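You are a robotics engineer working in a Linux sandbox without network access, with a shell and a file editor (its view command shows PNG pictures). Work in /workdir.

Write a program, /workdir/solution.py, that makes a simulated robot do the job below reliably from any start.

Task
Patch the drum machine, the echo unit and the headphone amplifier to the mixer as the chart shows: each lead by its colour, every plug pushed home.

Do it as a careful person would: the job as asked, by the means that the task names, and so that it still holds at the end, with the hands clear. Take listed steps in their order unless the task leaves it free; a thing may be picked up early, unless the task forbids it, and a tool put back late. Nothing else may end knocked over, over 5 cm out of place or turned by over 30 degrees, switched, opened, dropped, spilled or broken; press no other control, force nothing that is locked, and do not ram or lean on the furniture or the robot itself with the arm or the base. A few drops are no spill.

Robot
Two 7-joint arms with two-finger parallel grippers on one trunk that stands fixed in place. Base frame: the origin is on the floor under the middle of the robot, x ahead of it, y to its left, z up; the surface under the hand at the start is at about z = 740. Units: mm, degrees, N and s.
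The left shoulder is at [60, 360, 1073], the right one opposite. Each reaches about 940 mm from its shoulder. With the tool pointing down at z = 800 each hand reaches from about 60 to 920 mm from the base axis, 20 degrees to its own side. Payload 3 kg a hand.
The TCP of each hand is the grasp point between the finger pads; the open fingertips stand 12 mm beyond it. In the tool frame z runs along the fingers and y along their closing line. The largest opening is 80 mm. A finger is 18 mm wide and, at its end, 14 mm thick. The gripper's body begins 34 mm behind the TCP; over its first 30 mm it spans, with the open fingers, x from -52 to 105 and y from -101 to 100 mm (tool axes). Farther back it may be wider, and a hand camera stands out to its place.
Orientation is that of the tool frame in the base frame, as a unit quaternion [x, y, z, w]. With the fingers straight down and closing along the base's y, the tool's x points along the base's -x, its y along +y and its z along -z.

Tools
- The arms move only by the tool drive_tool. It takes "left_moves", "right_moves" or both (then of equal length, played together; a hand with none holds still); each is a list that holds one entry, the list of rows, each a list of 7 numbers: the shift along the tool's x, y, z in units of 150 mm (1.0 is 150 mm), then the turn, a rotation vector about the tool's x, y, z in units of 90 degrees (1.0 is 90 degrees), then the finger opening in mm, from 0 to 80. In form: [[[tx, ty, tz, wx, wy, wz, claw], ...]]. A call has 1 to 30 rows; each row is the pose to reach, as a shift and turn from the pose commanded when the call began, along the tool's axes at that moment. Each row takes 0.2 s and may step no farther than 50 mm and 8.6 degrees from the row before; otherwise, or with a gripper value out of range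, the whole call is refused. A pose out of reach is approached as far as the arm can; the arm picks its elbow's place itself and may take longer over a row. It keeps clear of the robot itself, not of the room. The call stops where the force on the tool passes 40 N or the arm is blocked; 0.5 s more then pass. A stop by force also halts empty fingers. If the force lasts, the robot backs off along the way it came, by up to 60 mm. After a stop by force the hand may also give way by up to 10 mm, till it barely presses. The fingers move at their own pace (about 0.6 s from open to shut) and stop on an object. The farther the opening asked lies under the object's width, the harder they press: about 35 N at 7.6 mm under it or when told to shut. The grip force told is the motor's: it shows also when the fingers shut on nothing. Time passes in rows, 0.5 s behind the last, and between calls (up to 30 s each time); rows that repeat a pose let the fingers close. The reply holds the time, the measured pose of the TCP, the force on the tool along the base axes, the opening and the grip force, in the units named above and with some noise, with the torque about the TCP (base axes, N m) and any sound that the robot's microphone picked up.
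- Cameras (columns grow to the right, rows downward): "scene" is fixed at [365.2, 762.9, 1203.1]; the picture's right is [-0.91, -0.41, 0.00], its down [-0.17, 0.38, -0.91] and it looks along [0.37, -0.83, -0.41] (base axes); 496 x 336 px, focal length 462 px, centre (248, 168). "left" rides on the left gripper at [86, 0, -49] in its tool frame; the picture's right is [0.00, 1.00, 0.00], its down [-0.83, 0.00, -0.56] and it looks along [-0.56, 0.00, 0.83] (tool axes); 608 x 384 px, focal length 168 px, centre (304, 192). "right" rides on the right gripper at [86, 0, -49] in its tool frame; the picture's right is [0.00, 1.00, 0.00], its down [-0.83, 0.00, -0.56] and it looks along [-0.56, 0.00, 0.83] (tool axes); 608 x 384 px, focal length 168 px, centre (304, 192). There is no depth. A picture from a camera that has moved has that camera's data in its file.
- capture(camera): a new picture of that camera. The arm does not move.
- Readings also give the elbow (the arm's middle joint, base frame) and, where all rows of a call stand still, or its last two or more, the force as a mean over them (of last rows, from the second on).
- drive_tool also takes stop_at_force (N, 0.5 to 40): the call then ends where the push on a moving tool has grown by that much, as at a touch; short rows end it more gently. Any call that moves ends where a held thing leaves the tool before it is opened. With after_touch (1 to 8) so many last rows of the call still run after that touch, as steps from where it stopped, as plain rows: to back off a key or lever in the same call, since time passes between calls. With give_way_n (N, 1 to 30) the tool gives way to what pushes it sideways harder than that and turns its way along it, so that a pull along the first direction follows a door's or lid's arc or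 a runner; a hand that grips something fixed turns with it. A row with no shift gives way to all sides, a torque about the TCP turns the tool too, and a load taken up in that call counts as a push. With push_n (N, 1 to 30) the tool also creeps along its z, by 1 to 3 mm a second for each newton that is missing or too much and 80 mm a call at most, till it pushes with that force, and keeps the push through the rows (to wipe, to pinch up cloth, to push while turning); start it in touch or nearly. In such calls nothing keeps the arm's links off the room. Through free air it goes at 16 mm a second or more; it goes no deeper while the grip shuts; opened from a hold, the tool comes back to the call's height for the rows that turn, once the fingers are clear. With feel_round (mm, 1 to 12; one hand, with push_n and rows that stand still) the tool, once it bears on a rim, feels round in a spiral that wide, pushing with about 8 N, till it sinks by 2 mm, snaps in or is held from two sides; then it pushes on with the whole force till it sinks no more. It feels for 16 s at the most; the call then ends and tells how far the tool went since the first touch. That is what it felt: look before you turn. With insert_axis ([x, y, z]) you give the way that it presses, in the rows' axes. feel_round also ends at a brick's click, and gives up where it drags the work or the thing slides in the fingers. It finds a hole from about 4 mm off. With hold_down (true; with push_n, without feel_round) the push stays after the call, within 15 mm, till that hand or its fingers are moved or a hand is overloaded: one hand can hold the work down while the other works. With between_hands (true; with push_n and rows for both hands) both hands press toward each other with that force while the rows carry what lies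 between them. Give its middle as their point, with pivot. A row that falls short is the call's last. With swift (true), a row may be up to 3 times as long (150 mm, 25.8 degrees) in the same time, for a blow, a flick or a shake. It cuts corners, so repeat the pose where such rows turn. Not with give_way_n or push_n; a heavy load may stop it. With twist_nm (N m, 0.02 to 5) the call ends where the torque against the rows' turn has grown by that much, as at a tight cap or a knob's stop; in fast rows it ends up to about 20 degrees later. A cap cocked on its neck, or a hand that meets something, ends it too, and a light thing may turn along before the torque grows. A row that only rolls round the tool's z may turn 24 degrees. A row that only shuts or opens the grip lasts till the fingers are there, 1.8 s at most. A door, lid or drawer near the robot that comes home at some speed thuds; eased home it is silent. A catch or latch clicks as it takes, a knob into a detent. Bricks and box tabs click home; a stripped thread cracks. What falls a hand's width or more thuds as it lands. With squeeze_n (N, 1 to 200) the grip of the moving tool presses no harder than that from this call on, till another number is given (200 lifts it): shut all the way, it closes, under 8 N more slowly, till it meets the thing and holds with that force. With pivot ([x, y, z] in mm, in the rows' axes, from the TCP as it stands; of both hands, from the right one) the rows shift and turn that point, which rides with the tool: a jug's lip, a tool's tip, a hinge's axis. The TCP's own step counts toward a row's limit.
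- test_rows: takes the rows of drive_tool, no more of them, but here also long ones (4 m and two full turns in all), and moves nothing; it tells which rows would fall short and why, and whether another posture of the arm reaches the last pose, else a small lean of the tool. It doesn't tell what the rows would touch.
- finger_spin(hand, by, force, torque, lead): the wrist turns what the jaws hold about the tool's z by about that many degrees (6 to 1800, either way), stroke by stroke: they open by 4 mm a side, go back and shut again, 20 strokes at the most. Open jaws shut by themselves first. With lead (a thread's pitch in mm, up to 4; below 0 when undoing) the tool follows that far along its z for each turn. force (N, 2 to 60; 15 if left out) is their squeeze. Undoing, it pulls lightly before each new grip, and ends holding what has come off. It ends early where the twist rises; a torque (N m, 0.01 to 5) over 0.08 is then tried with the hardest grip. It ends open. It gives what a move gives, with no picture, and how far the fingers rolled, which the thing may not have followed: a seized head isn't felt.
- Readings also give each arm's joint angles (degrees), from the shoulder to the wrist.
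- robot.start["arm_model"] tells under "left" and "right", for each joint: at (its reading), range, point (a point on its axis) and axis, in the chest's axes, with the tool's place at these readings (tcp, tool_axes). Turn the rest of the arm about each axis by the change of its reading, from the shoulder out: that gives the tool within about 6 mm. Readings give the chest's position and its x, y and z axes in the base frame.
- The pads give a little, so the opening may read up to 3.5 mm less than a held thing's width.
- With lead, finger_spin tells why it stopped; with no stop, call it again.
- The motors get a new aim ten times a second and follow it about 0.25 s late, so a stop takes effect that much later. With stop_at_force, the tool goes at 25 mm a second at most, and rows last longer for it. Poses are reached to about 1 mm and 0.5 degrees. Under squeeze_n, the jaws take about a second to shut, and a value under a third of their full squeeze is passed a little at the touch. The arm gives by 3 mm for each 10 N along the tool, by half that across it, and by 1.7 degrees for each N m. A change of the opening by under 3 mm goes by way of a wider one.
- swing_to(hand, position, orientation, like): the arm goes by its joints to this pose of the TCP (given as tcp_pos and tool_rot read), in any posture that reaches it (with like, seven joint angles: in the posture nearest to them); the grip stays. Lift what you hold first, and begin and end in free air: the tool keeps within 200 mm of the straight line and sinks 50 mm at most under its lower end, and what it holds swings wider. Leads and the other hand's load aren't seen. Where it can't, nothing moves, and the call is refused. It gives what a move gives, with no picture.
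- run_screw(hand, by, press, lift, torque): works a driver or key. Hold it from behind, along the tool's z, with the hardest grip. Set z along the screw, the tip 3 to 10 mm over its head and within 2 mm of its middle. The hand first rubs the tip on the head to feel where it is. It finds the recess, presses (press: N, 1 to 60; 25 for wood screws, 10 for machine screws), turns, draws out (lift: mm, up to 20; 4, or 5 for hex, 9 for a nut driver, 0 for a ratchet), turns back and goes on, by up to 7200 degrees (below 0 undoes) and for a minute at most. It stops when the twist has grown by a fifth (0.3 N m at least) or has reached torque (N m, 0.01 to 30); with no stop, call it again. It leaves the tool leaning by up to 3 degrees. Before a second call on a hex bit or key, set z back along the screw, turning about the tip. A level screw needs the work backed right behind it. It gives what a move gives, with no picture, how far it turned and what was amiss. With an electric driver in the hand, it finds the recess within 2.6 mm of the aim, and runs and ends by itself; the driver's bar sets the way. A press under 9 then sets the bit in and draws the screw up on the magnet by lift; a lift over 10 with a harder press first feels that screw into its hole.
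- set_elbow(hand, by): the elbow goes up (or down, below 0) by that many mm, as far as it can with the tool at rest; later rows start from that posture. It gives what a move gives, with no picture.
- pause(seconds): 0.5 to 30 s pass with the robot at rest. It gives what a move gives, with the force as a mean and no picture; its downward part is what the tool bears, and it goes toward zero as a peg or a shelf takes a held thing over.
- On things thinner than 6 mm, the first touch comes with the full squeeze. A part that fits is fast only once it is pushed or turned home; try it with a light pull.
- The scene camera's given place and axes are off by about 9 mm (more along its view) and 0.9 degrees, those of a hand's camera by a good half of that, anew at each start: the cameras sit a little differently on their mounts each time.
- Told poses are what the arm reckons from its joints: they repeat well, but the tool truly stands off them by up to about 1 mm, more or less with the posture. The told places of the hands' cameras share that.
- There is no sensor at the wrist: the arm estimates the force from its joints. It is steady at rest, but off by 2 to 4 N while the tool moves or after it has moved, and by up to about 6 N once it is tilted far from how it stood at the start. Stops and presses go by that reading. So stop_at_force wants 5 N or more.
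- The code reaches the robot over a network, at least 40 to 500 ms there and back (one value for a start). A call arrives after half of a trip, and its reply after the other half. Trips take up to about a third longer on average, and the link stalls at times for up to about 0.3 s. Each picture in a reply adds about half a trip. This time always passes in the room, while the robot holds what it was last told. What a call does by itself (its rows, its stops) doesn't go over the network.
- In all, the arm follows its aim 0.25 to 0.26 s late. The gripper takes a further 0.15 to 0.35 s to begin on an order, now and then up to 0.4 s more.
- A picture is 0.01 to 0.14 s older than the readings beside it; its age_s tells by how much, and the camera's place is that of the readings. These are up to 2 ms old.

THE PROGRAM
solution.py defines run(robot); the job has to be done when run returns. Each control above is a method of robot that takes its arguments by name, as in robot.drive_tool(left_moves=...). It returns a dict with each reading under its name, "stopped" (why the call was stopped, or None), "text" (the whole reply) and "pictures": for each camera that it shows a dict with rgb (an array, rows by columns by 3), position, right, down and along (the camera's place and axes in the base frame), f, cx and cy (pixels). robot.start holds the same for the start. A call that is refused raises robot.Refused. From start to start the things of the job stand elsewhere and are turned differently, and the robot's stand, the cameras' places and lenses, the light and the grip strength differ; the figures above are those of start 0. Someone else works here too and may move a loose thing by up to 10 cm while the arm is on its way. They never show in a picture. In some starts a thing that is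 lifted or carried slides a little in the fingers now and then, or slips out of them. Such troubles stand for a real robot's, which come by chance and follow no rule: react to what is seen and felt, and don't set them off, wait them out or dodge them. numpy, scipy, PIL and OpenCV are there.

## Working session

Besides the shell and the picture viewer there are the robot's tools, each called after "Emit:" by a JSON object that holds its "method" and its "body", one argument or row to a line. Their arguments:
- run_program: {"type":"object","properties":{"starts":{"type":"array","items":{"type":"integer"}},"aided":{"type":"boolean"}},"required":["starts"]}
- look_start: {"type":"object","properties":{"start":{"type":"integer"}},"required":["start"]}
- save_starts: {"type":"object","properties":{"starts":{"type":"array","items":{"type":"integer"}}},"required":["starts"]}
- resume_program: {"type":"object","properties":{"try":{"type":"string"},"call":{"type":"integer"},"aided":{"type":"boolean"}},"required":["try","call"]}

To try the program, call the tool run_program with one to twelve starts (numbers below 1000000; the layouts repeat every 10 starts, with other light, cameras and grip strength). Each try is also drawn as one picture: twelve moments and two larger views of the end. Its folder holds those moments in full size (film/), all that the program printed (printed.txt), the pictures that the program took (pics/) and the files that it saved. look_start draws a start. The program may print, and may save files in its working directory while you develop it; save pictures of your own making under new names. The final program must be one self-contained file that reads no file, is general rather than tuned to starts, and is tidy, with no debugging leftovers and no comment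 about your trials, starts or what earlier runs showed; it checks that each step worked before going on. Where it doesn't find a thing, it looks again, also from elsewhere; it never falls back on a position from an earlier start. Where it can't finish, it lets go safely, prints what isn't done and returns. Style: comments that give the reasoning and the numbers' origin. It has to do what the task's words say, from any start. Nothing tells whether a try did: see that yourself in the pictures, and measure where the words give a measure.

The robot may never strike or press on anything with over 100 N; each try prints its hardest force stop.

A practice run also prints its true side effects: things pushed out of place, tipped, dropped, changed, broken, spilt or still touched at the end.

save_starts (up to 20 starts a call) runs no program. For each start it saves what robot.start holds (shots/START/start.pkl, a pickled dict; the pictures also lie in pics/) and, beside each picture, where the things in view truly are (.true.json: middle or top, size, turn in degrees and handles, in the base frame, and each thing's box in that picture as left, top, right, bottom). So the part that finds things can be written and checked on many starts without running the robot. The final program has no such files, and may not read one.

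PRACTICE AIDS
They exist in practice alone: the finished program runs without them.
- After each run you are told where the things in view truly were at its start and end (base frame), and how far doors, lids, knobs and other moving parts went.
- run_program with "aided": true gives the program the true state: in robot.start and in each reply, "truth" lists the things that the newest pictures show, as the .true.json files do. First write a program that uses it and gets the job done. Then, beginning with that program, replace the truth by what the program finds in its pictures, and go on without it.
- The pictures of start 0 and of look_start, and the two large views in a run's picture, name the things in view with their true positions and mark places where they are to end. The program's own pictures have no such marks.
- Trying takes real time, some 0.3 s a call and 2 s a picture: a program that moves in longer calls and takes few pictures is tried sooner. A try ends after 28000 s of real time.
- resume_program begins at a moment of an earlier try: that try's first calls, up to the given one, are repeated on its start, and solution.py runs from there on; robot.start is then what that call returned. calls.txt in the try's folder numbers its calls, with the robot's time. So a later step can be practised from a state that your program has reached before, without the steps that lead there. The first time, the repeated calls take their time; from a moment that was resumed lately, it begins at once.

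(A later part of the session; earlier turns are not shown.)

```bash
cd /workdir && wc -l src/*.py && cat src/g_job.py
```

```text
   94 src/a_base.py
  183 src/b_boxes.py
  268 src/c_leads.py
  119 src/d_room.py
  192 src/e_arms.py
  193 src/f_grasp.py
  724 src/g_job.py
 1773 total


# ---------------------------------------------------------------- the job

# The chart, back row of jacks first: the hand leans over the front row to reach it.
PATCH = {
    "yellow": (("drum machine", "HAT"), ("mixer", "CH 3")),
    "red": (("drum machine", "KICK"), ("mixer", "CH 1")),
    "green": (("drum machine", "TOM"), ("mixer", "CH 4")),
    "orange": (("drum machine", "SNARE"), ("mixer", "CH 2")),
    "blue": (("echo unit", "IN"), ("mixer", "SEND")),
    "pink": (("headphone amp", "LEFT"), ("mixer", "LEFT")),
    "purple": (("echo unit", "OUT"), ("mixer", "RETURN")),
    "black": (("headphone amp", "RIGHT"), ("mixer", "RIGHT")),
}

# Poses (x, y, z, yaw, pitch, roll) for the left and the right hand that show the desk from many sides.
SURVEY = [
    ((680, 260, 900, 0, 15, 0), (680, -240, 900, 0, 15, 0)),
    ((690, 90, 900, 0, 15, 0), (690, -420, 900, 0, 15, 0)),
    ((790, 240, 900, 0, 0, 0), (790, -260, 900, 0, 0, 0)),
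    ((720, 150, 880, -80, 10, 0), (720, -330, 880, 80, 10, 0)),
    ((700, 230, 920, 60, 10, -15), (700, -300, 920, -60, 10, 15)),
    ((640, 150, 860, 0, -15, 0), (640, -300, 860, 0, -15, 0)),
    ((740, 30, 930, 0, 0, 0), (740, -450, 930, 0, 0, 0)),
    ((740, 350, 930, 0, 0, 0), (740, -130, 930, 0, 0, 0)),
]
CRUISE = DESK + 240.0  # over the loops of plugged leads
LEAN = 22.0            # of the hand as it plugs in: the cable passes the palm, the camera clears the knobs
HOLD = 20.0            # from the barrel's face back to the TCP: the fingertips end 5.5 mm over the panel
TIP_UP = 12.0          # of a plug that is handed over
LEAD = 338.0           # from barrel to barrel
HANDING = -102.0       # where a handed plug's pin points, for the left hand: across the desk, a little to the front


def from_behind(axis, camera):
    """Tool axes that hold a plug as for plugging in, with the camera to the given side of it."""
    camera = unit(camera - axis * (camera @ axis))
    return np.column_stack([camera, np.cross(axis, camera), axis]) @ turn([0, 1, 0], -LEAN)


def across(axis, toward):
    """Tool axes that pinch a pin from the side, slanting 10 degrees to its barrel, with the camera on the pin's side."""
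    toward = unit(toward - axis * (toward @ axis))
    return np.column_stack([axis, np.cross(toward, axis), toward]) @ turn([0, 1, 0], -10)


def on_barrel(width):
    """The pads give a little: the 12 mm barrel reads 11, a pin or a cable 2.5."""
    return 9.3 < width < 12.8


class Job:
    def __init__(self, robot):
        self.arms = Arms(robot)
        self.room = None
        self.missed = {colour: [] for colour in PATCH}        # colour: places where a grasp has failed
        self.offsets = {hand: np.zeros(3) for hand in HANDS}  # hand: TCP from the hole when the pin is in it

    # ------------------------------------------------------------ getting about

    def route(self, hand, tcp, axes, height=CRUISE):
        """Up, across and down."""
        here, now = self.arms.pose(hand)
        corners = [within_reach(hand, [*here[:2], max(here[2], height)], now),
                   within_reach(hand, [*tcp[:2], max(tcp[2], height)], axes)]
        return corners + [(np.array(tcp, float), axes)]

    def travel(self, hand, tcp, axes, height=CRUISE):
        self.arms.follow({hand: self.route(hand, tcp, axes, height)})

    def park(self, *hands):
        """Out to the side. The elbow creeps round from move to move, and is put back on top here."""
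        places = {hand: np.array([690.0, 520 * SIDE[hand], 1030.0]) for hand in hands}
        self.arms.follow({hand: self.route(hand, places[hand], tool(0)) for hand in hands})
        for hand in hands:
            if abs(self.arms.joints(hand)[2]) > 10:
                self.arms.swing(hand, places[hand], tool(0), like=[-14, 20, 0, 105, 0, 55, -14])

    # ------------------------------------------------------------ looking

    def survey(self, shift):
        views = []
        for poses in SURVEY:
            self.arms.follow({hand: [within_reach(hand, np.add(p[:3], shift), tool(*p[3:]))]
                              for hand, p in zip(HANDS, poses)})
            views += [self.arms.look(hand) for hand in HANDS]
        boxes = find_boxes(views[:4] + views[10:])
        if len(boxes) < len(PANELS):
            raise Trouble("not all four boxes were found")
        self.arms.mounts, self.arms.whites, boxes = calibrate(views, boxes)
        for view in views:
            view.white = self.arms.whites[view.hand]
        chart = find_chart([views[i] for i in (2, 3, 4, 5, 12, 15)], boxes)
        if chart is None:
            raise Trouble("the chart was not found")
        self.room = Room(boxes, chart, find_desk_edge([views[i] for i in (0, 1, 2, 3, 10, 11)], boxes))

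    def scan(self, hand, places):
        """Look down at the desk from these places of the TCP."""
        views = []
        self.arms.opening[hand] = 80.0
        for place in places:
            self.travel(hand, *within_reach(hand, place, tool(0)), place[2] if views else CRUISE)
            views.append(self.arms.look(hand))
        return views

    def loose_plugs(self, views, colour, low, high):
        """Without the plugs that are in, the chart's print, and dark things beyond the desk or a lead's length."""
        room = self.room

        def possible(points):
            fine = (room.chart.distance(points) > 8) & room.on_desk(points, 10)
            for key, plugged in room.plugged.items():
                gap = np.linalg.norm(points - room.jack(key) - BARREL * UP, axis=-1)
                fine &= (gap > 22) & ((gap < LEAD - 30) | (plugged != colour))
            if colour == "black":
                # Shadows and the edges of dark casings pass for it.
                fine &= (np.min([box.distance(points) for box in room.boxes.values()], 0) > 14) & (points[..., 2] < LYING + 25)
            return fine
        # One that stands pin down is in a jack, even where none is expected.
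        return [plug for plug in find_plugs(views, room.boxes, colour, low, high, possible) if plug.axis[2] > -0.85]

    def search(self, hand, colour, jack, wide):
        """The loose plugs of a colour and the views that show them: first where the lead is likely to lie."""
        side, edge = SIDE[hand], self.room.edge
        places = [(790, jack[1] + side * out, DESK + 180) for out in (270, 160, 30, -110)]
        views, ys = self.scan(hand, places), [place[1] for place in places]
        plugs = self.loose_plugs(views, colour, (edge, min(ys) - 130, LYING), (980, max(ys) + 130, LYING + 20))
        if wide or not plugs:
            ys = jack[1] + side * np.array([-200, -70, 60, 190, 320])
            views += self.scan(hand, [(660, y, CRUISE) for y in ys] + [(780, y, CRUISE) for y in ys[::-2]])
            for box in self.room.boxes.values():
                self.room.track(box, [v for v in views if np.linalg.norm(v.eye - box.middle) < 300])
            plugs = self.loose_plugs(views, colour, (edge, jack[1] - 450, LYING), (980, jack[1] + 450, DESK + 100))
        if not plugs:
            raise Trouble(f"no loose {colour} plug in sight")
        return plugs, views

    # ------------------------------------------------------------ a lead under a box

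    def trapping_box(self, views, colour, plugs):
        """The box that stands on this lead, its side, and how far from its back the cable goes in; or None."""
        depths = np.arange(0.0, 90)
        for box, side in itertools.product(self.room.boxes.values(), (-1, 1)):
            # One plug lies beside the box, and its cable heads for it.
            if not any(box.distance(p.middle) < 170 and side * box.local(p.middle)[1] > box.half[1]
                       and box.local(p.middle)[0] < box.half[0] and side * p.axis[1] > 0 for p in plugs):
                continue
            wall = np.array([[box.place(box.half[0] - d, side * (box.half[1] + out)) for d in depths] for out in (4, 6)])
            wall[..., 2] = DESK + 2
            shown = agreed(seen_in(views, self.room.boxes, colour, [colour_maps(v)[colour] for v in views], wall)).mean(0)
            # Short of the foot's middle, 12 mm in, a cable slides out by itself.
            if shown.max() - np.median(shown) > 0.3 and shown.argmax() > 8:
                return box, side, depths[shown.argmax()]
        return None

    def free_lead(self, box, side, depth):
        """One hand tips the box up by a plug that is home in it, while the other sweeps the cable out behind."""
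        arms, hand = self.arms, "left" if side > 0 else "right"
        helper, ahead = OTHER[hand], heading(box.yaw)
        handles = [key for key in self.room.plugged if key[0] == box.name]
        if not handles:
            raise Trouble(f"the {box.name} stands on a lead and has no plug yet to lift it by")
        jack = self.room.jack(max(handles, key=lambda key: box.panel["jacks"][key[1]][0]))
        tips = box.place(box.half[0] - depth - 38, side * (box.half[1] + 20))
        stroke = [finger_pose(tips + way * ahead, tool(box.yaw - 90 * side, -25), DESK - 3) for way in (0, depth + 56)]
        # The sweeping arm turns its elbow outward, or the other arm would keep off from it.
        above = np.array([*stroke[0][0][:2], CRUISE])
        self.travel(hand, above, stroke[0][1])
        arms.swing(hand, above, stroke[0][1], like=[-26, 17, 35, 117, 21, 47, -96])
        self.touch_down(hand, *stroke[0])
        axes, tcp = tool(box.yaw, -LEAN), jack + HOLD * UP
        arms.opening[helper] = 26.0
        self.travel(helper, tcp + 40 * UP - 45 * ahead, axes)
        arms.follow({helper: [(tcp + 8 * UP - 22 * ahead, axes), (tcp, axes)]}, step=8)
        try:
            if not on_barrel(arms.grip(helper, 0)):
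                raise Trouble("the standing plug was missed")
            # The box tips 9 degrees on its front feet, 12 mm in from the edge. The plug has some
            # 8 degrees of play in its jack, so the hand rolls by more to bring the far corner up too.
            feet = box.place(12 - box.half[0], 0, DESK - box.middle[2])
            tip = turn(heading(box.yaw + 90), -9)
            roll = turn(ahead, 13 * side) @ tip
            arms.move(helper, feet + tip @ (jack - feet) + roll @ (HOLD * UP), roll @ axes, step=3)
            self.mark("lifted", *HANDS)
            self.sweep(hand, stroke)
            self.mark("shifted", hand)
        finally:
            if self.holds(helper):
                arms.move(helper, tcp + 2 * UP, axes, step=3)
                arms.feel(helper, -14 * UP, 14)
        self.let_go(helper)
        self.park(helper)
        self.lift_off(hand, ahead)
        self.mark("back", hand)

    # ------------------------------------------------------------ taking a plug from the desk

    def touch_down(self, hand, tcp, axes):
        self.arms.opening[hand] = 0.0
        self.travel(hand, *within_reach(hand, tcp - 24 * axes[:, 2], axes))
        self.arms.feel(hand, tcp - self.arms.pose(hand)[0], 6, step=1.5)

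    def sweep(self, hand, poses):
        """From a touch of the desk along the poses, 1.2 mm over it: the rubber pads stick where they rub."""
        arms = self.arms
        rise = (arms.pose(hand)[0][2] - poses[0][0][2] + 1.2) * UP
        arms.move(hand, poses[0][0] + rise, poses[0][1])
        for tcp, axes in poses[1:]:
            for _ in range(4):
                if not arms.drive({hand: arms.path(hand, [(tcp + rise, axes)], 5)[:30]}, stop_at_force=12)["stopped"]:
                    break
                self.mark("rubbed", hand)
                arms.move(hand, arms.pose(hand)[0] + 1.5 * UP)
                rise += 0.8 * UP

    def lift_off(self, hand, stroke):
        tcp, axes = self.arms.pose(hand)
        self.arms.follow({hand: [within_reach(hand, tcp - 4 * unit(stroke) + up * UP, axes) for up in (10, 60)]}, step=14)

    def rake(self, hand, poses):
        self.touch_down(hand, *poses[0])
        self.sweep(hand, poses)
        self.mark("raked", hand)
        self.lift_off(hand, poses[-1][0] - poses[0][0])

    def other_plugs(self, views, colour, near, reach):
        return [plug for other in PATCH if other != colour and self.open_ends(other) for plug in
                self.loose_plugs(views, other, [*near[:2] - reach, LYING], [*near[:2] + reach, LYING + 5])]

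    def take(self, hand, colour, grasp, grips, clutter, overhead, fussy=False):
        """Look at the plug from close by too, grip its barrel and lift it a little; returns the grasp as it was made."""
        arms = self.arms
        self.missed[colour].append(grasp.plug.middle)
        arms.opening[hand] = grasp.opening
        self.travel(hand, *within_reach(hand, grasp.tcp - 105 * grasp.axes[:, 2], grasp.axes))
        views = [arms.look(hand)]
        arms.move(hand, *within_reach(hand, grasp.tcp - 42 * grasp.axes[:, 2], grasp.axes))
        views.append(arms.look(hand))
        low, high = grasp.plug.middle - [18, 18, 10], grasp.plug.middle + [18, 18, 10]
        plugs = self.loose_plugs(views + overhead, colour, np.maximum(low, [0, -np.inf, LYING]), high)
        if not plugs:
            raise Trouble(f"the {colour} plug is not where it seemed from afar")
        if fussy and covered(views, self.room.boxes, colour, plugs[0]):
            raise Trouble(f"another lead lies across the {colour} plug")
        # Fingertips that stay 4.7 mm up pass over another lead's cable, and still have the barrel's flank.
        spares = (4.7, 1.5) if grips is square_grips and crowded(views, self.room.boxes, colour, plugs[0]) else (1.5,)
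        plan = next(filter(None, (choose_grasp(self.room, hand, plugs[0], grips, clutter, spare) for spare in spares)), None)
        self.mark("note", "spares", spares, plugs[0].middle, plugs[0].score, plan and (plan[0], plan[1].tcp, plan[1].opening))
        if not plan:
            raise Trouble(f"the {colour} plug lies less handily than it seemed from afar")
        grasp = plan[1]
        others = self.other_plugs(views + overhead, colour, plugs[0].middle, np.array([70, 110]))
        start = run_up(self.room, hand, grasp, others)
        self.mark("note", "run up", np.linalg.norm(start - grasp.tcp), *[o.middle - plugs[0].middle for o in others])
        arms.opening[hand] = grasp.opening
        if arms.misses(hand, arms.pose(hand)[0], grasp.axes):
            # A new turn of the hand is made clear of the boxes.
            self.travel(hand, *within_reach(hand, start - 105 * grasp.axes[:, 2], grasp.axes), DESK + 130)
        arms.move(hand, *within_reach(hand, start - 42 * grasp.axes[:, 2], grasp.axes))
        arms.move(hand, start - 14 * grasp.axes[:, 2], grasp.axes, step=12)
        # Sliding in from beyond the pin, a finger shoves a plug that lies too close out of the way.
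        for goal in (start, grasp.tcp) if np.any(start != grasp.tcp) else (start,):
            arms.feel(hand, goal - arms.pose(hand)[0], 12)
< truncated lines 275-468 >
...ower {colour} plug was not caught")

    def carry(self, hand, key):
        """Bring both ends to the jack, never more than 260 mm apart: one hand pin down, the other beside it."""
        arms, helper, side = self.arms, OTHER[hand], SIDE[hand]
        jack, axes = self.room.jack(key), tool(self.room.boxes[key[0]].yaw, -LEAN)
        vise, waiting = arms.pose(helper)[0], tool(78 * side, -45)
        # The helper keeps farther from the robot, so that the cable stays behind the first hand.
        arms.follow({hand: [(vise + [-60, 70 * side, 140], axes)], helper: [(vise + [20, -70 * side, 10], waiting)]})
        self.mark("carried", hand, helper)
        for place, helper_height in (([-30, 0, 290], 260), ([-70, 0, 200], 185)):
            arms.follow({hand: [(jack + place, axes)],
                         helper: [within_reach(helper, jack + [25, -205 * side, helper_height], waiting)]})
        self.mark("carried", hand, helper)

    def hand_back(self, hand, colour, held, jack):
        """The helper brings the caught plug over its jack, and the first hand takes it."""
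        arms, helper = self.arms, OTHER[hand]
        place, axes = within_reach(helper, jack + [20, 0, 185], arms.pose(helper)[1])
        # The plug's place is best known along the helper's closing line, so the first hand closes across that.
        axis = axes @ held.axis
        behind = from_behind(axis, -np.sign(axes[0, 1]) * axes[:, 1])
        arms.opening[hand] = 50.0
        arms.move(hand, place - 110 * axis + 60 * behind[:, 0], behind)
        arms.move(helper, place, axes)
        if not self.holds(helper):
            raise Trouble("the plug slipped out")
        tcp, axes = arms.pose(helper)
        plug, outward = Plug(tcp + axes @ held.middle, axis), behind[:, 1] * np.sign(behind[:, 1] @ axes[:, 2])
        arms.move(hand, *within_reach(hand, plug.at(BARREL - HOLD) + 40 * behind[:, 0] - 35 * behind[:, 2], behind))
        # The pin may have slid along the helper's pads. A finger has 27 mm of room toward the helper's palm.
        shift = shift_seen(arms.look(hand), colour, plug, outward)
        self.mark("note", "shift", shift)
        plug.middle += (shift or 0) * outward
        self.retake(hand, plug, behind, 50.0 if shift is None else float(np.clip(2 * (27 + shift), 26, 40)))

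    # ------------------------------------------------------------ plugging in

    def aim(self, hand, key, anchor):
        """Bring the plug over its jack, pin down, and find the hole; returns it and the tool's axes.

        Coming down on a patched lead would press it over the jack. So the hand comes down in front of the
        leads' loops and pushes them back. It crosses them nearer to the lead's other end, at anchor, for slack.
        """
        arms, box, jack = self.arms, self.room.boxes[key[0]], self.room.jack(key)
        axes, ahead, top = tool(box.yaw, -LEAN), heading(box.yaw), jack + 0.2 * (anchor - jack) + 200 * UP
        corners = [within_reach(hand, place, axes) for place in (top, top - 70 * ahead, jack - 70 * ahead + 85 * UP)]
        corners, known = corners[arms.pose(hand)[0][0] < jack[0] - 40:], False
        for height, yaw in ((50, 0), (60, 14), (60, -14)):
            corners.append(within_reach(hand, jack - 30 * ahead + (HOLD + PIN + height) * UP, tool(box.yaw + yaw, -LEAN)))
            arms.follow({hand: corners}, step=24)
            if not on_barrel(arms.width(hand)) or arms.opening[OTHER[hand]] == 0 and not self.holds(OTHER[hand]):
                raise Trouble("the plug slipped out")
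            self.mark("hover", hand)
            known |= self.room.track(box, [arms.look(hand)], lost=yaw != 0)
            axes, jack, corners = tool(box.yaw + yaw, -LEAN), self.room.jack(key), []
            arms.move(hand, jack + (HOLD + PIN + 22) * UP, axes, step=16)
            hole = centre_jack(arms.look(hand), jack, 9.0)
            if hole is not None:
                box.middle += hole - jack
                return hole, axes
        # A cable hides the hole. The box's other jacks tell where it is; a box with a plug in it has been seen lately.
        if known or any(name == box.name for name, _ in self.room.plugged):
            return jack, axes
        raise Trouble(f"{key[1]} of the {key[0]} is not in sight")

    def push_home(self, hand, hole, axes, off):
        """Lower the pin into the hole and push until the jack snaps, at about 10 N; False if it does not."""
        arms = self.arms

        def short():
            return arms.pose(hand)[0][2] - hole[2] - HOLD

        def snapped(reply):
            self.mark("push", hand, reply=reply, hole=hole)
            return "snap" in str(reply.get("heard"))

        arms.settle(hand, hole + self.offsets[hand] + off + (HOLD + PIN + 9) * UP, axes, 0.4)
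        home = snapped(arms.feel(hand, -(short() + 4) * UP, 8))
        if not home and short() > 5:
            down = list(map(float, -UP @ axes))
            home = snapped(arms.drive({hand: [arms.pose(hand)] * 2}, push_n=16, feel_round=6, insert_axis=down))
            if not home and short() > 7:
                return False
        home = snapped(arms.feel(hand, -(max(short(), 0) + 14) * UP, 16)) or home
        if not home:
            # The fingertips may have met the panel first: take the barrel higher up.
            arms.grip(hand, 18)
            arms.move(hand, arms.pose(hand)[0] + 6 * UP, step=4)
            return on_barrel(arms.grip(hand, 0)) and snapped(arms.feel(hand, -20 * UP, 22))
        # The two arms' small errors put each pin off the TCP in much the same way.
        self.offsets[hand] += np.clip((arms.pose(hand)[0] - hole - self.offsets[hand]) * [1, 1, 0], -2, 2) / 2
        return True

    def let_go(self, hand):
        """Back off a standing plug toward the robot, where its cable is not, and rise."""
        arms = self.arms
        arms.grip(hand, 20)
        tcp, axes = arms.pose(hand)
        arms.move(hand, tcp - 30 * axes[:, 2], step=10)
        arms.follow({hand: [(tcp - 90 * axes[:, 2], axes), within_reach(hand, [tcp[0] - 35, tcp[1], CRUISE], tool(0))]})

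    # ------------------------------------------------------------ lead by lead

    def near_hand(self, colour):
        outer, inner = PATCH[colour]
        return "left" if self.room.jack(outer)[1] > self.room.jack(inner)[1] else "right"

    def open_ends(self, colour):
        return [key for key in PATCH[colour] if key not in self.room.plugged]

    def anchor(self, colour):
        """The jack that holds the lead, or else the first one that it goes to."""
        return self.room.jack(min(PATCH[colour], key=lambda key: key not in self.room.plugged))

    def plug_one(self, colour, wide, fussy):
        """Patch this lead, or clear the way for that. Look far and wide for it, and be fussy about the grasp, if so told."""
        room, hand, ends = self.room, self.near_hand(colour), self.open_ends(colour)
        side, tethered, anchor = SIDE[hand], len(ends) == 1, self.anchor(colour)
        if abs(self.arms.joints(hand)[2]) > 40:
            self.park(hand)
        plugs, views = self.search(hand, colour, anchor, wide)
        trap = not tethered and self.trapping_box(views, colour, plugs)
        if trap:
            return self.free_lead(*trap)
        clutter = clutter_measure(views, room.boxes, colour)
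        plans = [choose_grasp(room, hand, plug, square_grips, clutter) for plug in self.untried(colour, plugs)]
        plans = [(cost + 15 * (1 - grasp.plug.score), grasp) for cost, grasp in filter(None, plans)]
        self.mark("plans", plugs=plugs, plans=plans)
        # Under a patched lead the hand may hook it and drag its box along, so that is the last resort.
        in_the_open = [plan for plan in plans if not room.arched(plan[1].tcp)]
        if not in_the_open or fussy and not tethered and not any(handy(room, hand, plug, 5, 6.5) for plug in plugs):
            self.missed[colour] = []
            if self.bring_in(colour, plugs, views, room, must=not in_the_open):
                return None
        if not plans:
            raise Trouble("the plug lies where the hand cannot get at it")
        grasp = min(in_the_open or plans, key=lambda plan: plan[0])[1]
        held = self.take(hand, colour, grasp, square_grips, clutter, views, fussy).held
        # The cable stays behind the boxes until it hangs free.
        x, y, z = self.arms.pose(hand)[0]
        x = max(x, room.back() + 45)
        if tethered:
            place = np.array([min(anchor[0] + 20, 710), np.clip(anchor[1], -300, 300), DESK + 290])
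            self.regrip(hand, held, [(x, y, max(z, DESK + 120)), (x, (y + place[1]) / 2, DESK + 250)], place)
        else:
            self.regrip(hand, held, [(x, y, DESK + up) for up in (120, 370, 570)], np.array([640.0, 180 * side, DESK + 580]))
            # The outer end goes first. The other way round, the cable would curl under the second plug.
            caught = self.catch(hand, colour)
            self.carry(hand, ends[0])
            self.plug_in(hand, colour, ends[0])
            self.hand_back(hand, colour, caught, room.jack(ends[1]))
        self.park(OTHER[hand])
        return self.plug_in(hand, colour, ends[-1])

    def plug_in(self, hand, colour, key):
        # The barrel can sit off only across the pads' width, which lies along the box's depth.
        for off in (0, 0, 6, -6):
            hole, axes = self.aim(hand, key, self.anchor(colour))
            if self.push_home(hand, hole, axes, off * heading(self.room.boxes[key[0]].yaw)):
                self.room.plugged[key] = colour
                self.let_go(hand)
                self.mark("left", hand)
                return
            self.arms.move(hand, self.arms.pose(hand)[0] + 60 * UP, step=10)
        raise Trouble(f"the {colour} plug did not go into {key[1]}")

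    def holds(self, hand):
        return self.arms.opening[hand] == 0 and self.arms.width(hand) > 1.2

    def lay_down(self, hand, colour):
        """Put the held lead on the desk, stretched out as far as it is free."""
        room, side, free = self.room, SIDE[hand], len(self.open_ends(colour)) == 2
        outer, inner = map(room.jack, PATCH[colour])
        if hand != self.near_hand(colour):
            # The helper reaches no farther than the mixer, and stays over its plugs.
            spots, axes = [(room.back() + 55, inner[1] + 40 * side, DESK + 120)], tool(-78 * side, -45)
        else:
            # A free lead is laid from front to back, beyond the ends of the others.
            lane = room.middle + 525 * side
            spots = [(660, lane, DESK + 300), (820, lane, DESK + 48)] if free else [
                (outer[0], outer[1] + 50 * side, CRUISE), (room.back() + 40, outer[1] + 160 * side, DESK + 130),
                (room.back() + 55, outer[1] + 180 * side, DESK + 48)]
            # The hand slants toward its shoulder, to reach that far.
            axes = tool(bearing(shoulder(hand) - spots[-1]), 20)
        spots = [within_reach(hand, spot, axes) for spot in spots]
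        self.arms.skirt(hand, self.route(hand, *spots[0], DESK + 570 if free else CRUISE) + spots[1:])

    def recover(self, colour):
        """Lay down whatever is held, and bring both hands clear."""
        arms = self.arms
        keeper = max((hand for hand in HANDS if self.holds(hand)), key=arms.width, default=None)
        for hand in sorted(HANDS, key=lambda hand: hand == keeper):
            for attempt in range(3):
                try:
                    if hand == keeper and attempt < 2 and self.holds(hand):
                        self.lay_down(hand, colour)
                    if arms.opening[hand] == 0:
                        arms.grip(hand, max(arms.width(hand) + 14, 24))
                    tcp, axes = arms.pose(hand)
                    arms.move(hand, *within_reach(hand, tcp - 70 * axes[:, 2] + 30 * attempt * UP, axes), step=14)
                    self.park(hand)
                    break
                except Trouble as trouble:
                    print(f"The {hand} hand was held up on its way clear: {trouble}")

    def inspect(self):
        """Look at all panels once more: a jack whose hole shows in two pictures has lost its plug."""
        for hand in HANDS:
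            keys = [key for key, colour in self.room.plugged.items() if self.near_hand(colour) == hand]
            ys = [self.room.jack(key)[1] for key in keys]
            views = self.scan(hand, [(660, y, CRUISE) for y in np.linspace(min(ys), max(ys), 4)]) if keys else []
            self.park(hand)
            for key in keys:
                if sum(centre_jack(view, self.room.jack(key), 5.0) is not None for view in views) > 1:
                    print(f"{key[1]} of the {key[0]} is open again")
                    del self.room.plugged[key]

    def patch_all(self, most_steps):
        """A lead that has failed three times waits for the others, which may be what is in its way.
        The lead whose jacks are in front of its own waits with it."""
        column = {colour: PANELS[box]["jacks"][label][1] for colour, (_, (box, label)) in PATCH.items()}
        setbacks, steps, wide, last = dict.fromkeys(column.values(), 0), dict.fromkeys(PATCH, 0), False, None
        while todo := [colour for colour in PATCH if self.open_ends(colour) and steps[colour] < most_steps]:
            colour = min(todo, key=lambda colour: setbacks[column[colour]] // 3)
            steps[colour] += 1
            try:
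                if last and self.near_hand(last) != self.near_hand(colour):
                    self.park(self.near_hand(last))
                self.plug_one(colour, wide and colour == last, fussy=steps[colour] < 3)
                wide = False
            except Trouble as trouble:
                print(f"{colour} lead: {trouble}")
                self.mark("trouble", *HANDS)
                self.recover(colour)
                setbacks[column[colour]] += 1
                wide = True
            last = colour


def run(robot):
    job = Job(robot)
    try:
        for shift in ((0, 0, 0), (-25, 45, 25), (-25, -45, 25)):
            try:
                job.survey(shift)
                break
            except Trouble as trouble:
                print(f"Looking over the desk: {trouble}")
        job.park(*HANDS)
        if job.room is None:
            print("Not done: the boxes were not found, so no lead is patched.")
            return
        job.make_ready()
        for most_steps in (9, 5):
            job.patch_all(most_steps)
            job.park(*HANDS)
            job.inspect()
            if not any(map(job.open_ends, PATCH)):
                print("All eight leads are patched.")
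                return
    except Trouble as trouble:
        print(f"The arms were held up: {trouble}")
    for colour in PATCH:
        for box, label in job.open_ends(colour) if job.room else PATCH[colour]:
            print(f"Not done: the {colour} lead is not in {label} of the {box}.")
```

```bash
cd /workdir && sed -n 272,470p src/g_job.py
```

```text
        if not (on_barrel(width) if grips is square_grips else self.holds(hand)):
            arms.grip(hand, grasp.opening)
            raise Trouble(f"the fingers did not shut on the {colour} barrel alone")
        self.mark("taken", hand)
        self.missed[colour] = []
        tcp, axes = arms.pose(hand)
        grasp.held.middle += (grasp.tcp - tcp) @ axes * [1, 0, 1]
        arms.move(hand, tcp + 20 * UP, step=10)
        return grasp

    def untried(self, colour, plugs):
        return [p for p in plugs if all(np.linalg.norm(p.middle - place) > 12 for place in self.missed[colour])]

    def bring_in(self, colour, plugs, views, later, must=True):
        """Move a lead that lies awkwardly, by either plug and with either hand; False if there is no way to.
        If it must be moved, it may also be laid out anew or be pushed."""
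        arms, room, taker = self.arms, self.room, self.near_hand(colour)
        plugs = sorted((p for p in plugs[:2] if not room.arched(p.middle)), key=lambda p: -SIDE[taker] * p.middle[1])
        clutter, free = clutter_measure(views, room.boxes, colour), len(self.open_ends(colour)) == 2
        for plug, hand in itertools.product(self.untried(colour, plugs), (taker, OTHER[taker])):
            plan = choose_grasp(room, hand, plug, askew_grips, clutter)
            others = plan and self.other_plugs(views, colour, plug.middle, np.array([180, 230]))
            way = plan and free and choose_place(room, later, hand, taker, plan[1], plug.axis, others, clutter)
            self.mark("note", "bring", hand, plug.middle, plan and (round(plan[0], 1), plan[1].angles), way and way[-1][0])
            if way or must and plan and hand == taker:
                break
        else:
            stroke = must and choose_stroke(room, taker, plugs)
            if stroke:
                self.missed[colour] = []
                self.rake(taker, stroke)
            return bool(stroke)
        if hand != taker:
            self.park(taker)
        grasp = self.take(hand, colour, plan[1], askew_grips, clutter, views)
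        # Held across its corners, the barrel has kept its direction.
        axis = grasp.axes @ grasp.held.axis if arms.width(hand) < 15 else grasp.plug.axis
        way = free and choose_place(room, later, hand, taker, grasp, axis, others, clutter)
        if way:
            tcp, axes = way[-1]
            self.mark("note", "place", tcp, lean_and_yaw(hand, axes, 0))
            arms.follow({hand: way + [(tcp - 5 * UP, axes)]}, step=12)
            self.mark("placed", hand)
            arms.grip(hand, grasp.opening + 6)
            arms.move(hand, *within_reach(hand, tcp - 45 * axes[:, 2], axes), step=14)
        if not way or hand != taker:
            self.recover(colour)
        return True

    def make_ready(self):
        """While no lead hangs in the way, move those that could not be got at when their turn comes.
        All others stay until then, so that none comes to lie on top of an earlier one."""
        room = self.room
        for hand in HANDS:
            ys, views, plugged = room.middle + SIDE[hand] * np.arange(500, 0, -120), None, {}
            for colour, keys in PATCH.items():
                for _ in range(4 * (self.near_hand(colour) == hand)):
                    try:
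                        seen, views = views or self.scan(hand, [(790, y, DESK + 180) for y in ys]), None
                        plugs = self.loose_plugs(seen, colour, (room.edge, ys.min() - 130, LYING), (980, ys.max() + 130, LYING + 20))
                        self.mark("ready", colour=colour, plugs=plugs)
                        later = room.with_plugs(plugged)
                        if (any(not later.arched(p.middle) and choose_grasp(later, hand, p, askew_grips) for p in plugs)
                                or self.trapping_box(seen, colour, plugs) or not self.bring_in(colour, plugs, seen, later)):
                            views = seen
                            break
                    except Trouble as trouble:
                        print(f"{colour} lead: {trouble}")
                        self.mark("trouble", *HANDS)
                        self.recover(colour)
                plugged.update(dict.fromkeys(keys, colour))
            self.park(hand)
        self.missed = {colour: [] for colour in PATCH}

    # ------------------------------------------------------------ turning it in the hand

    def retake(self, hand, plug, axes, opening=28.0):
        """Take the barrel from behind, as for plugging in, while the other hand holds the pin."""
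        arms, helper = self.arms, OTHER[hand]
        tcp = plug.at(BARREL - HOLD)
        arms.opening[hand] = opening
        arms.move(hand, *within_reach(hand, tcp + 40 * axes[:, 0] - 35 * axes[:, 2], axes))
        self.mark("behind", hand, helper)
        arms.move(hand, tcp, axes, step=10)
        arms.settle(hand, tcp, axes)
        if not on_barrel(arms.grip(hand, 0)):
            arms.grip(hand, 28)
            raise Trouble("the plug was not taken from the other hand")
        arms.grip(helper, 30)
        self.mark("retaken", hand, helper)
        tcp, axes = arms.pose(helper)
        arms.move(helper, tcp - 50 * axes[:, 2], step=20)
        arms.move(helper, tcp - 150 * axes[:, 2])

    def regrip(self, hand, held, rise, place):
        """A plug from the desk lies across the fingers. The other hand holds its pin while this one
        comes again from behind. The pin is turned a quarter in between, so that each hand's closing
        centres it in one direction."""
        arms, helper, side = self.arms, OTHER[hand], SIDE[hand]
        yaw = HANDING * side
        plug = Plug(place, -tool(yaw, 90 - TIP_UP)[:, 2])
        slant = np.degrees(np.arctan2(held.axis[0], held.axis[2]))
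        # The helper's camera keeps to the side where the first hand's camera is not.
        if slant < 0:
            showing, holding = tool(yaw, -90 - TIP_UP - slant), tool(yaw, 90 - TIP_UP)
        else:
            showing, holding = tool(yaw + 180, 90 + TIP_UP - slant), tool(yaw + 180, TIP_UP - 90)
        turned, behind = tool(yaw, 90 - TIP_UP) @ turn(UP, -90 * side), from_behind(plug.axis, UP)
        shown = place - showing @ held.middle
        arms.skirt(hand, [within_reach(hand, p, arms.pose(hand)[1]) for p in rise] + [(shown, showing)])
        if not on_barrel(arms.width(hand)):
            raise Trouble("the plug slipped out")
        arms.opening[helper] = 30.0
        arms.follow({helper: [(plug.at(150), holding), (plug.at(80), holding)]})
        plug.middle = arms.pose(hand)[0] + arms.pose(hand)[1] @ held.middle
        self.mark("shown", hand, helper)
        gap = self.pinch(helper, plug.at(BARREL + 12), holding, plug.axis)
        arms.grip(hand, 40)
        self.mark("vise", hand, helper)
        vise, clear = arms.pose(helper)[0], plug.at(-95) + 110 * UP
        arms.follow({hand: [within_reach(hand, *pose) for pose in (
            (shown - 45 * showing[:, 2], showing), (clear, showing), (clear, behind))]})
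        arms.move(helper, vise, turned)
        self.retake(hand, Plug(arms.pose(helper)[0] - (BARREL + 12 + gap) * plug.axis, plug.axis), behind)

    def pinch(self, hand, tcp, axes, axis):
        """Shut on a pin; at tcp the fingers would touch the barrel's face. Returns their likely gap to it."""
        arms, opening = self.arms, self.arms.opening[hand]
        # If the fingers shut on the barrel's edge, the plug sticks out farther than thought.
        for gap in (2.5, 6.0, 10.0):
            arms.move(hand, tcp + gap * axis, axes, step=14)
            arms.settle(hand, tcp + gap * axis, axes)
            if 1.2 < arms.grip(hand, 0) < 6:
                return max(gap - 2, 2.5)
            missed = arms.width(hand) <= 1.2
            arms.grip(hand, opening)
            if missed:
                break
        raise Trouble("the second hand missed the pin")

    def find_hanging(self, hand, colour, near):
        """With the camera level with the plug and looking away from the robot, the plain wall is behind it."""
        arms, side, views = self.arms, -SIDE[hand], []
        arms.opening[hand] = 80.0
        for sight, yaw in ((20, 65), (56, 78)):
            axes = tool(side * yaw, -80)
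            tcp = near - 135 * heading(side * sight) + 5 * UP - axes @ CAMERA
            arms.move(hand, tcp, axes)
            if not views:
                # The swing of the hanging lead dies down to a third each second or so.
                arms.call("pause", seconds=4.5)
            views.append(arms.look(hand))
        plugs = find_plugs(views, self.room.boxes, colour, near - 55, near + 55, least=0.5)
        self.mark("plans", plugs=plugs, plans=[])
        if not plugs:
            raise Trouble(f"the hanging {colour} plug is not in sight")
        return plugs[0]

    def catch(self, hand, colour):
        """The lead hangs from one hand, and the other takes its lower plug by the pin; returns it in that hand's axes."""
        arms, helper, side = self.arms, OTHER[hand], SIDE[hand]
        waiting = (np.array([590.0, -90 * side, DESK + 400]), tool(65 * side, -80))
        arms.follow({hand: [within_reach(hand, [700, 0, DESK + 640], arms.pose(hand)[1])], helper: [waiting]}, step=28)
        for attempt in range(3):
            if not on_barrel(arms.width(hand)):
                raise Trouble("the plug slipped out")
            try:
                # The cable bends down over 60 mm.
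                plug = self.find_hanging(helper, colour, arms.pose(hand)[0] + [5, 60 * side, -298])
                axes = across(plug.axis, heading(90 * side))
                # The pin lies 3 mm beyond the TCP, and a finger's flank 10 mm from its middle line at that slant.
                tcp = plug.at(BARREL + 10) - 3 * axes[:, 2]
                arms.opening[helper] = 36.0
                arms.follow({helper: [(tcp - 90 * axes[:, 2], axes), (tcp - 30 * axes[:, 2], axes)]})
                self.pinch(helper, tcp, axes, plug.axis)
                self.mark("caught", helper)
                tcp, axes = arms.pose(helper)
                arms.move(hand, tcp + [-20, 10 * side, 210], step=24)
                if not self.holds(helper):
                    raise Trouble("the pin slipped out")
                return Plug((plug.middle - tcp) @ axes * [1, 0, 1], plug.axis @ axes * [1, 0, 1])
            except Trouble as trouble:
                print(f"{colour} lead: {trouble}")
                arms.grip(helper, 50)
                tcp, axes = arms.pose(helper)
                arms.follow({helper: [(tcp - 70 * axes[:, 2], axes), waiting],
                             hand: [within_reach(hand, [680, 20 * side * attempt, DESK + 655], arms.pose(hand)[1])]}, step=20)
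        raise Trouble(f"the lower {colour} plug was not caught")

    def carry(self, hand, key):
        """Bring both ends to the jack, never more than 260 mm apart: one hand pin down, the other beside it."""
        arms, helper, side = self.arms, OTHER[hand], SIDE[hand]
        jack, axes = self.room.jack(key), tool(self.room.boxes[key[0]].yaw, -LEAN)
        vise, waiting = arms.pose(helper)[0], tool(78 * side, -45)
        # The helper keeps farther from the robot, so that the cable stays behind the first hand.
        arms.follow({hand: [(vise + [-60, 70 * side, 140], axes)], helper: [(vise + [20, -70 * side, 10], waiting)]})
        self.mark("carried", hand, helper)
        for place, helper_height in (([-30, 0, 290], 260), ([-70, 0, 200], 185)):
            arms.follow({hand: [(jack + place, axes)],
```

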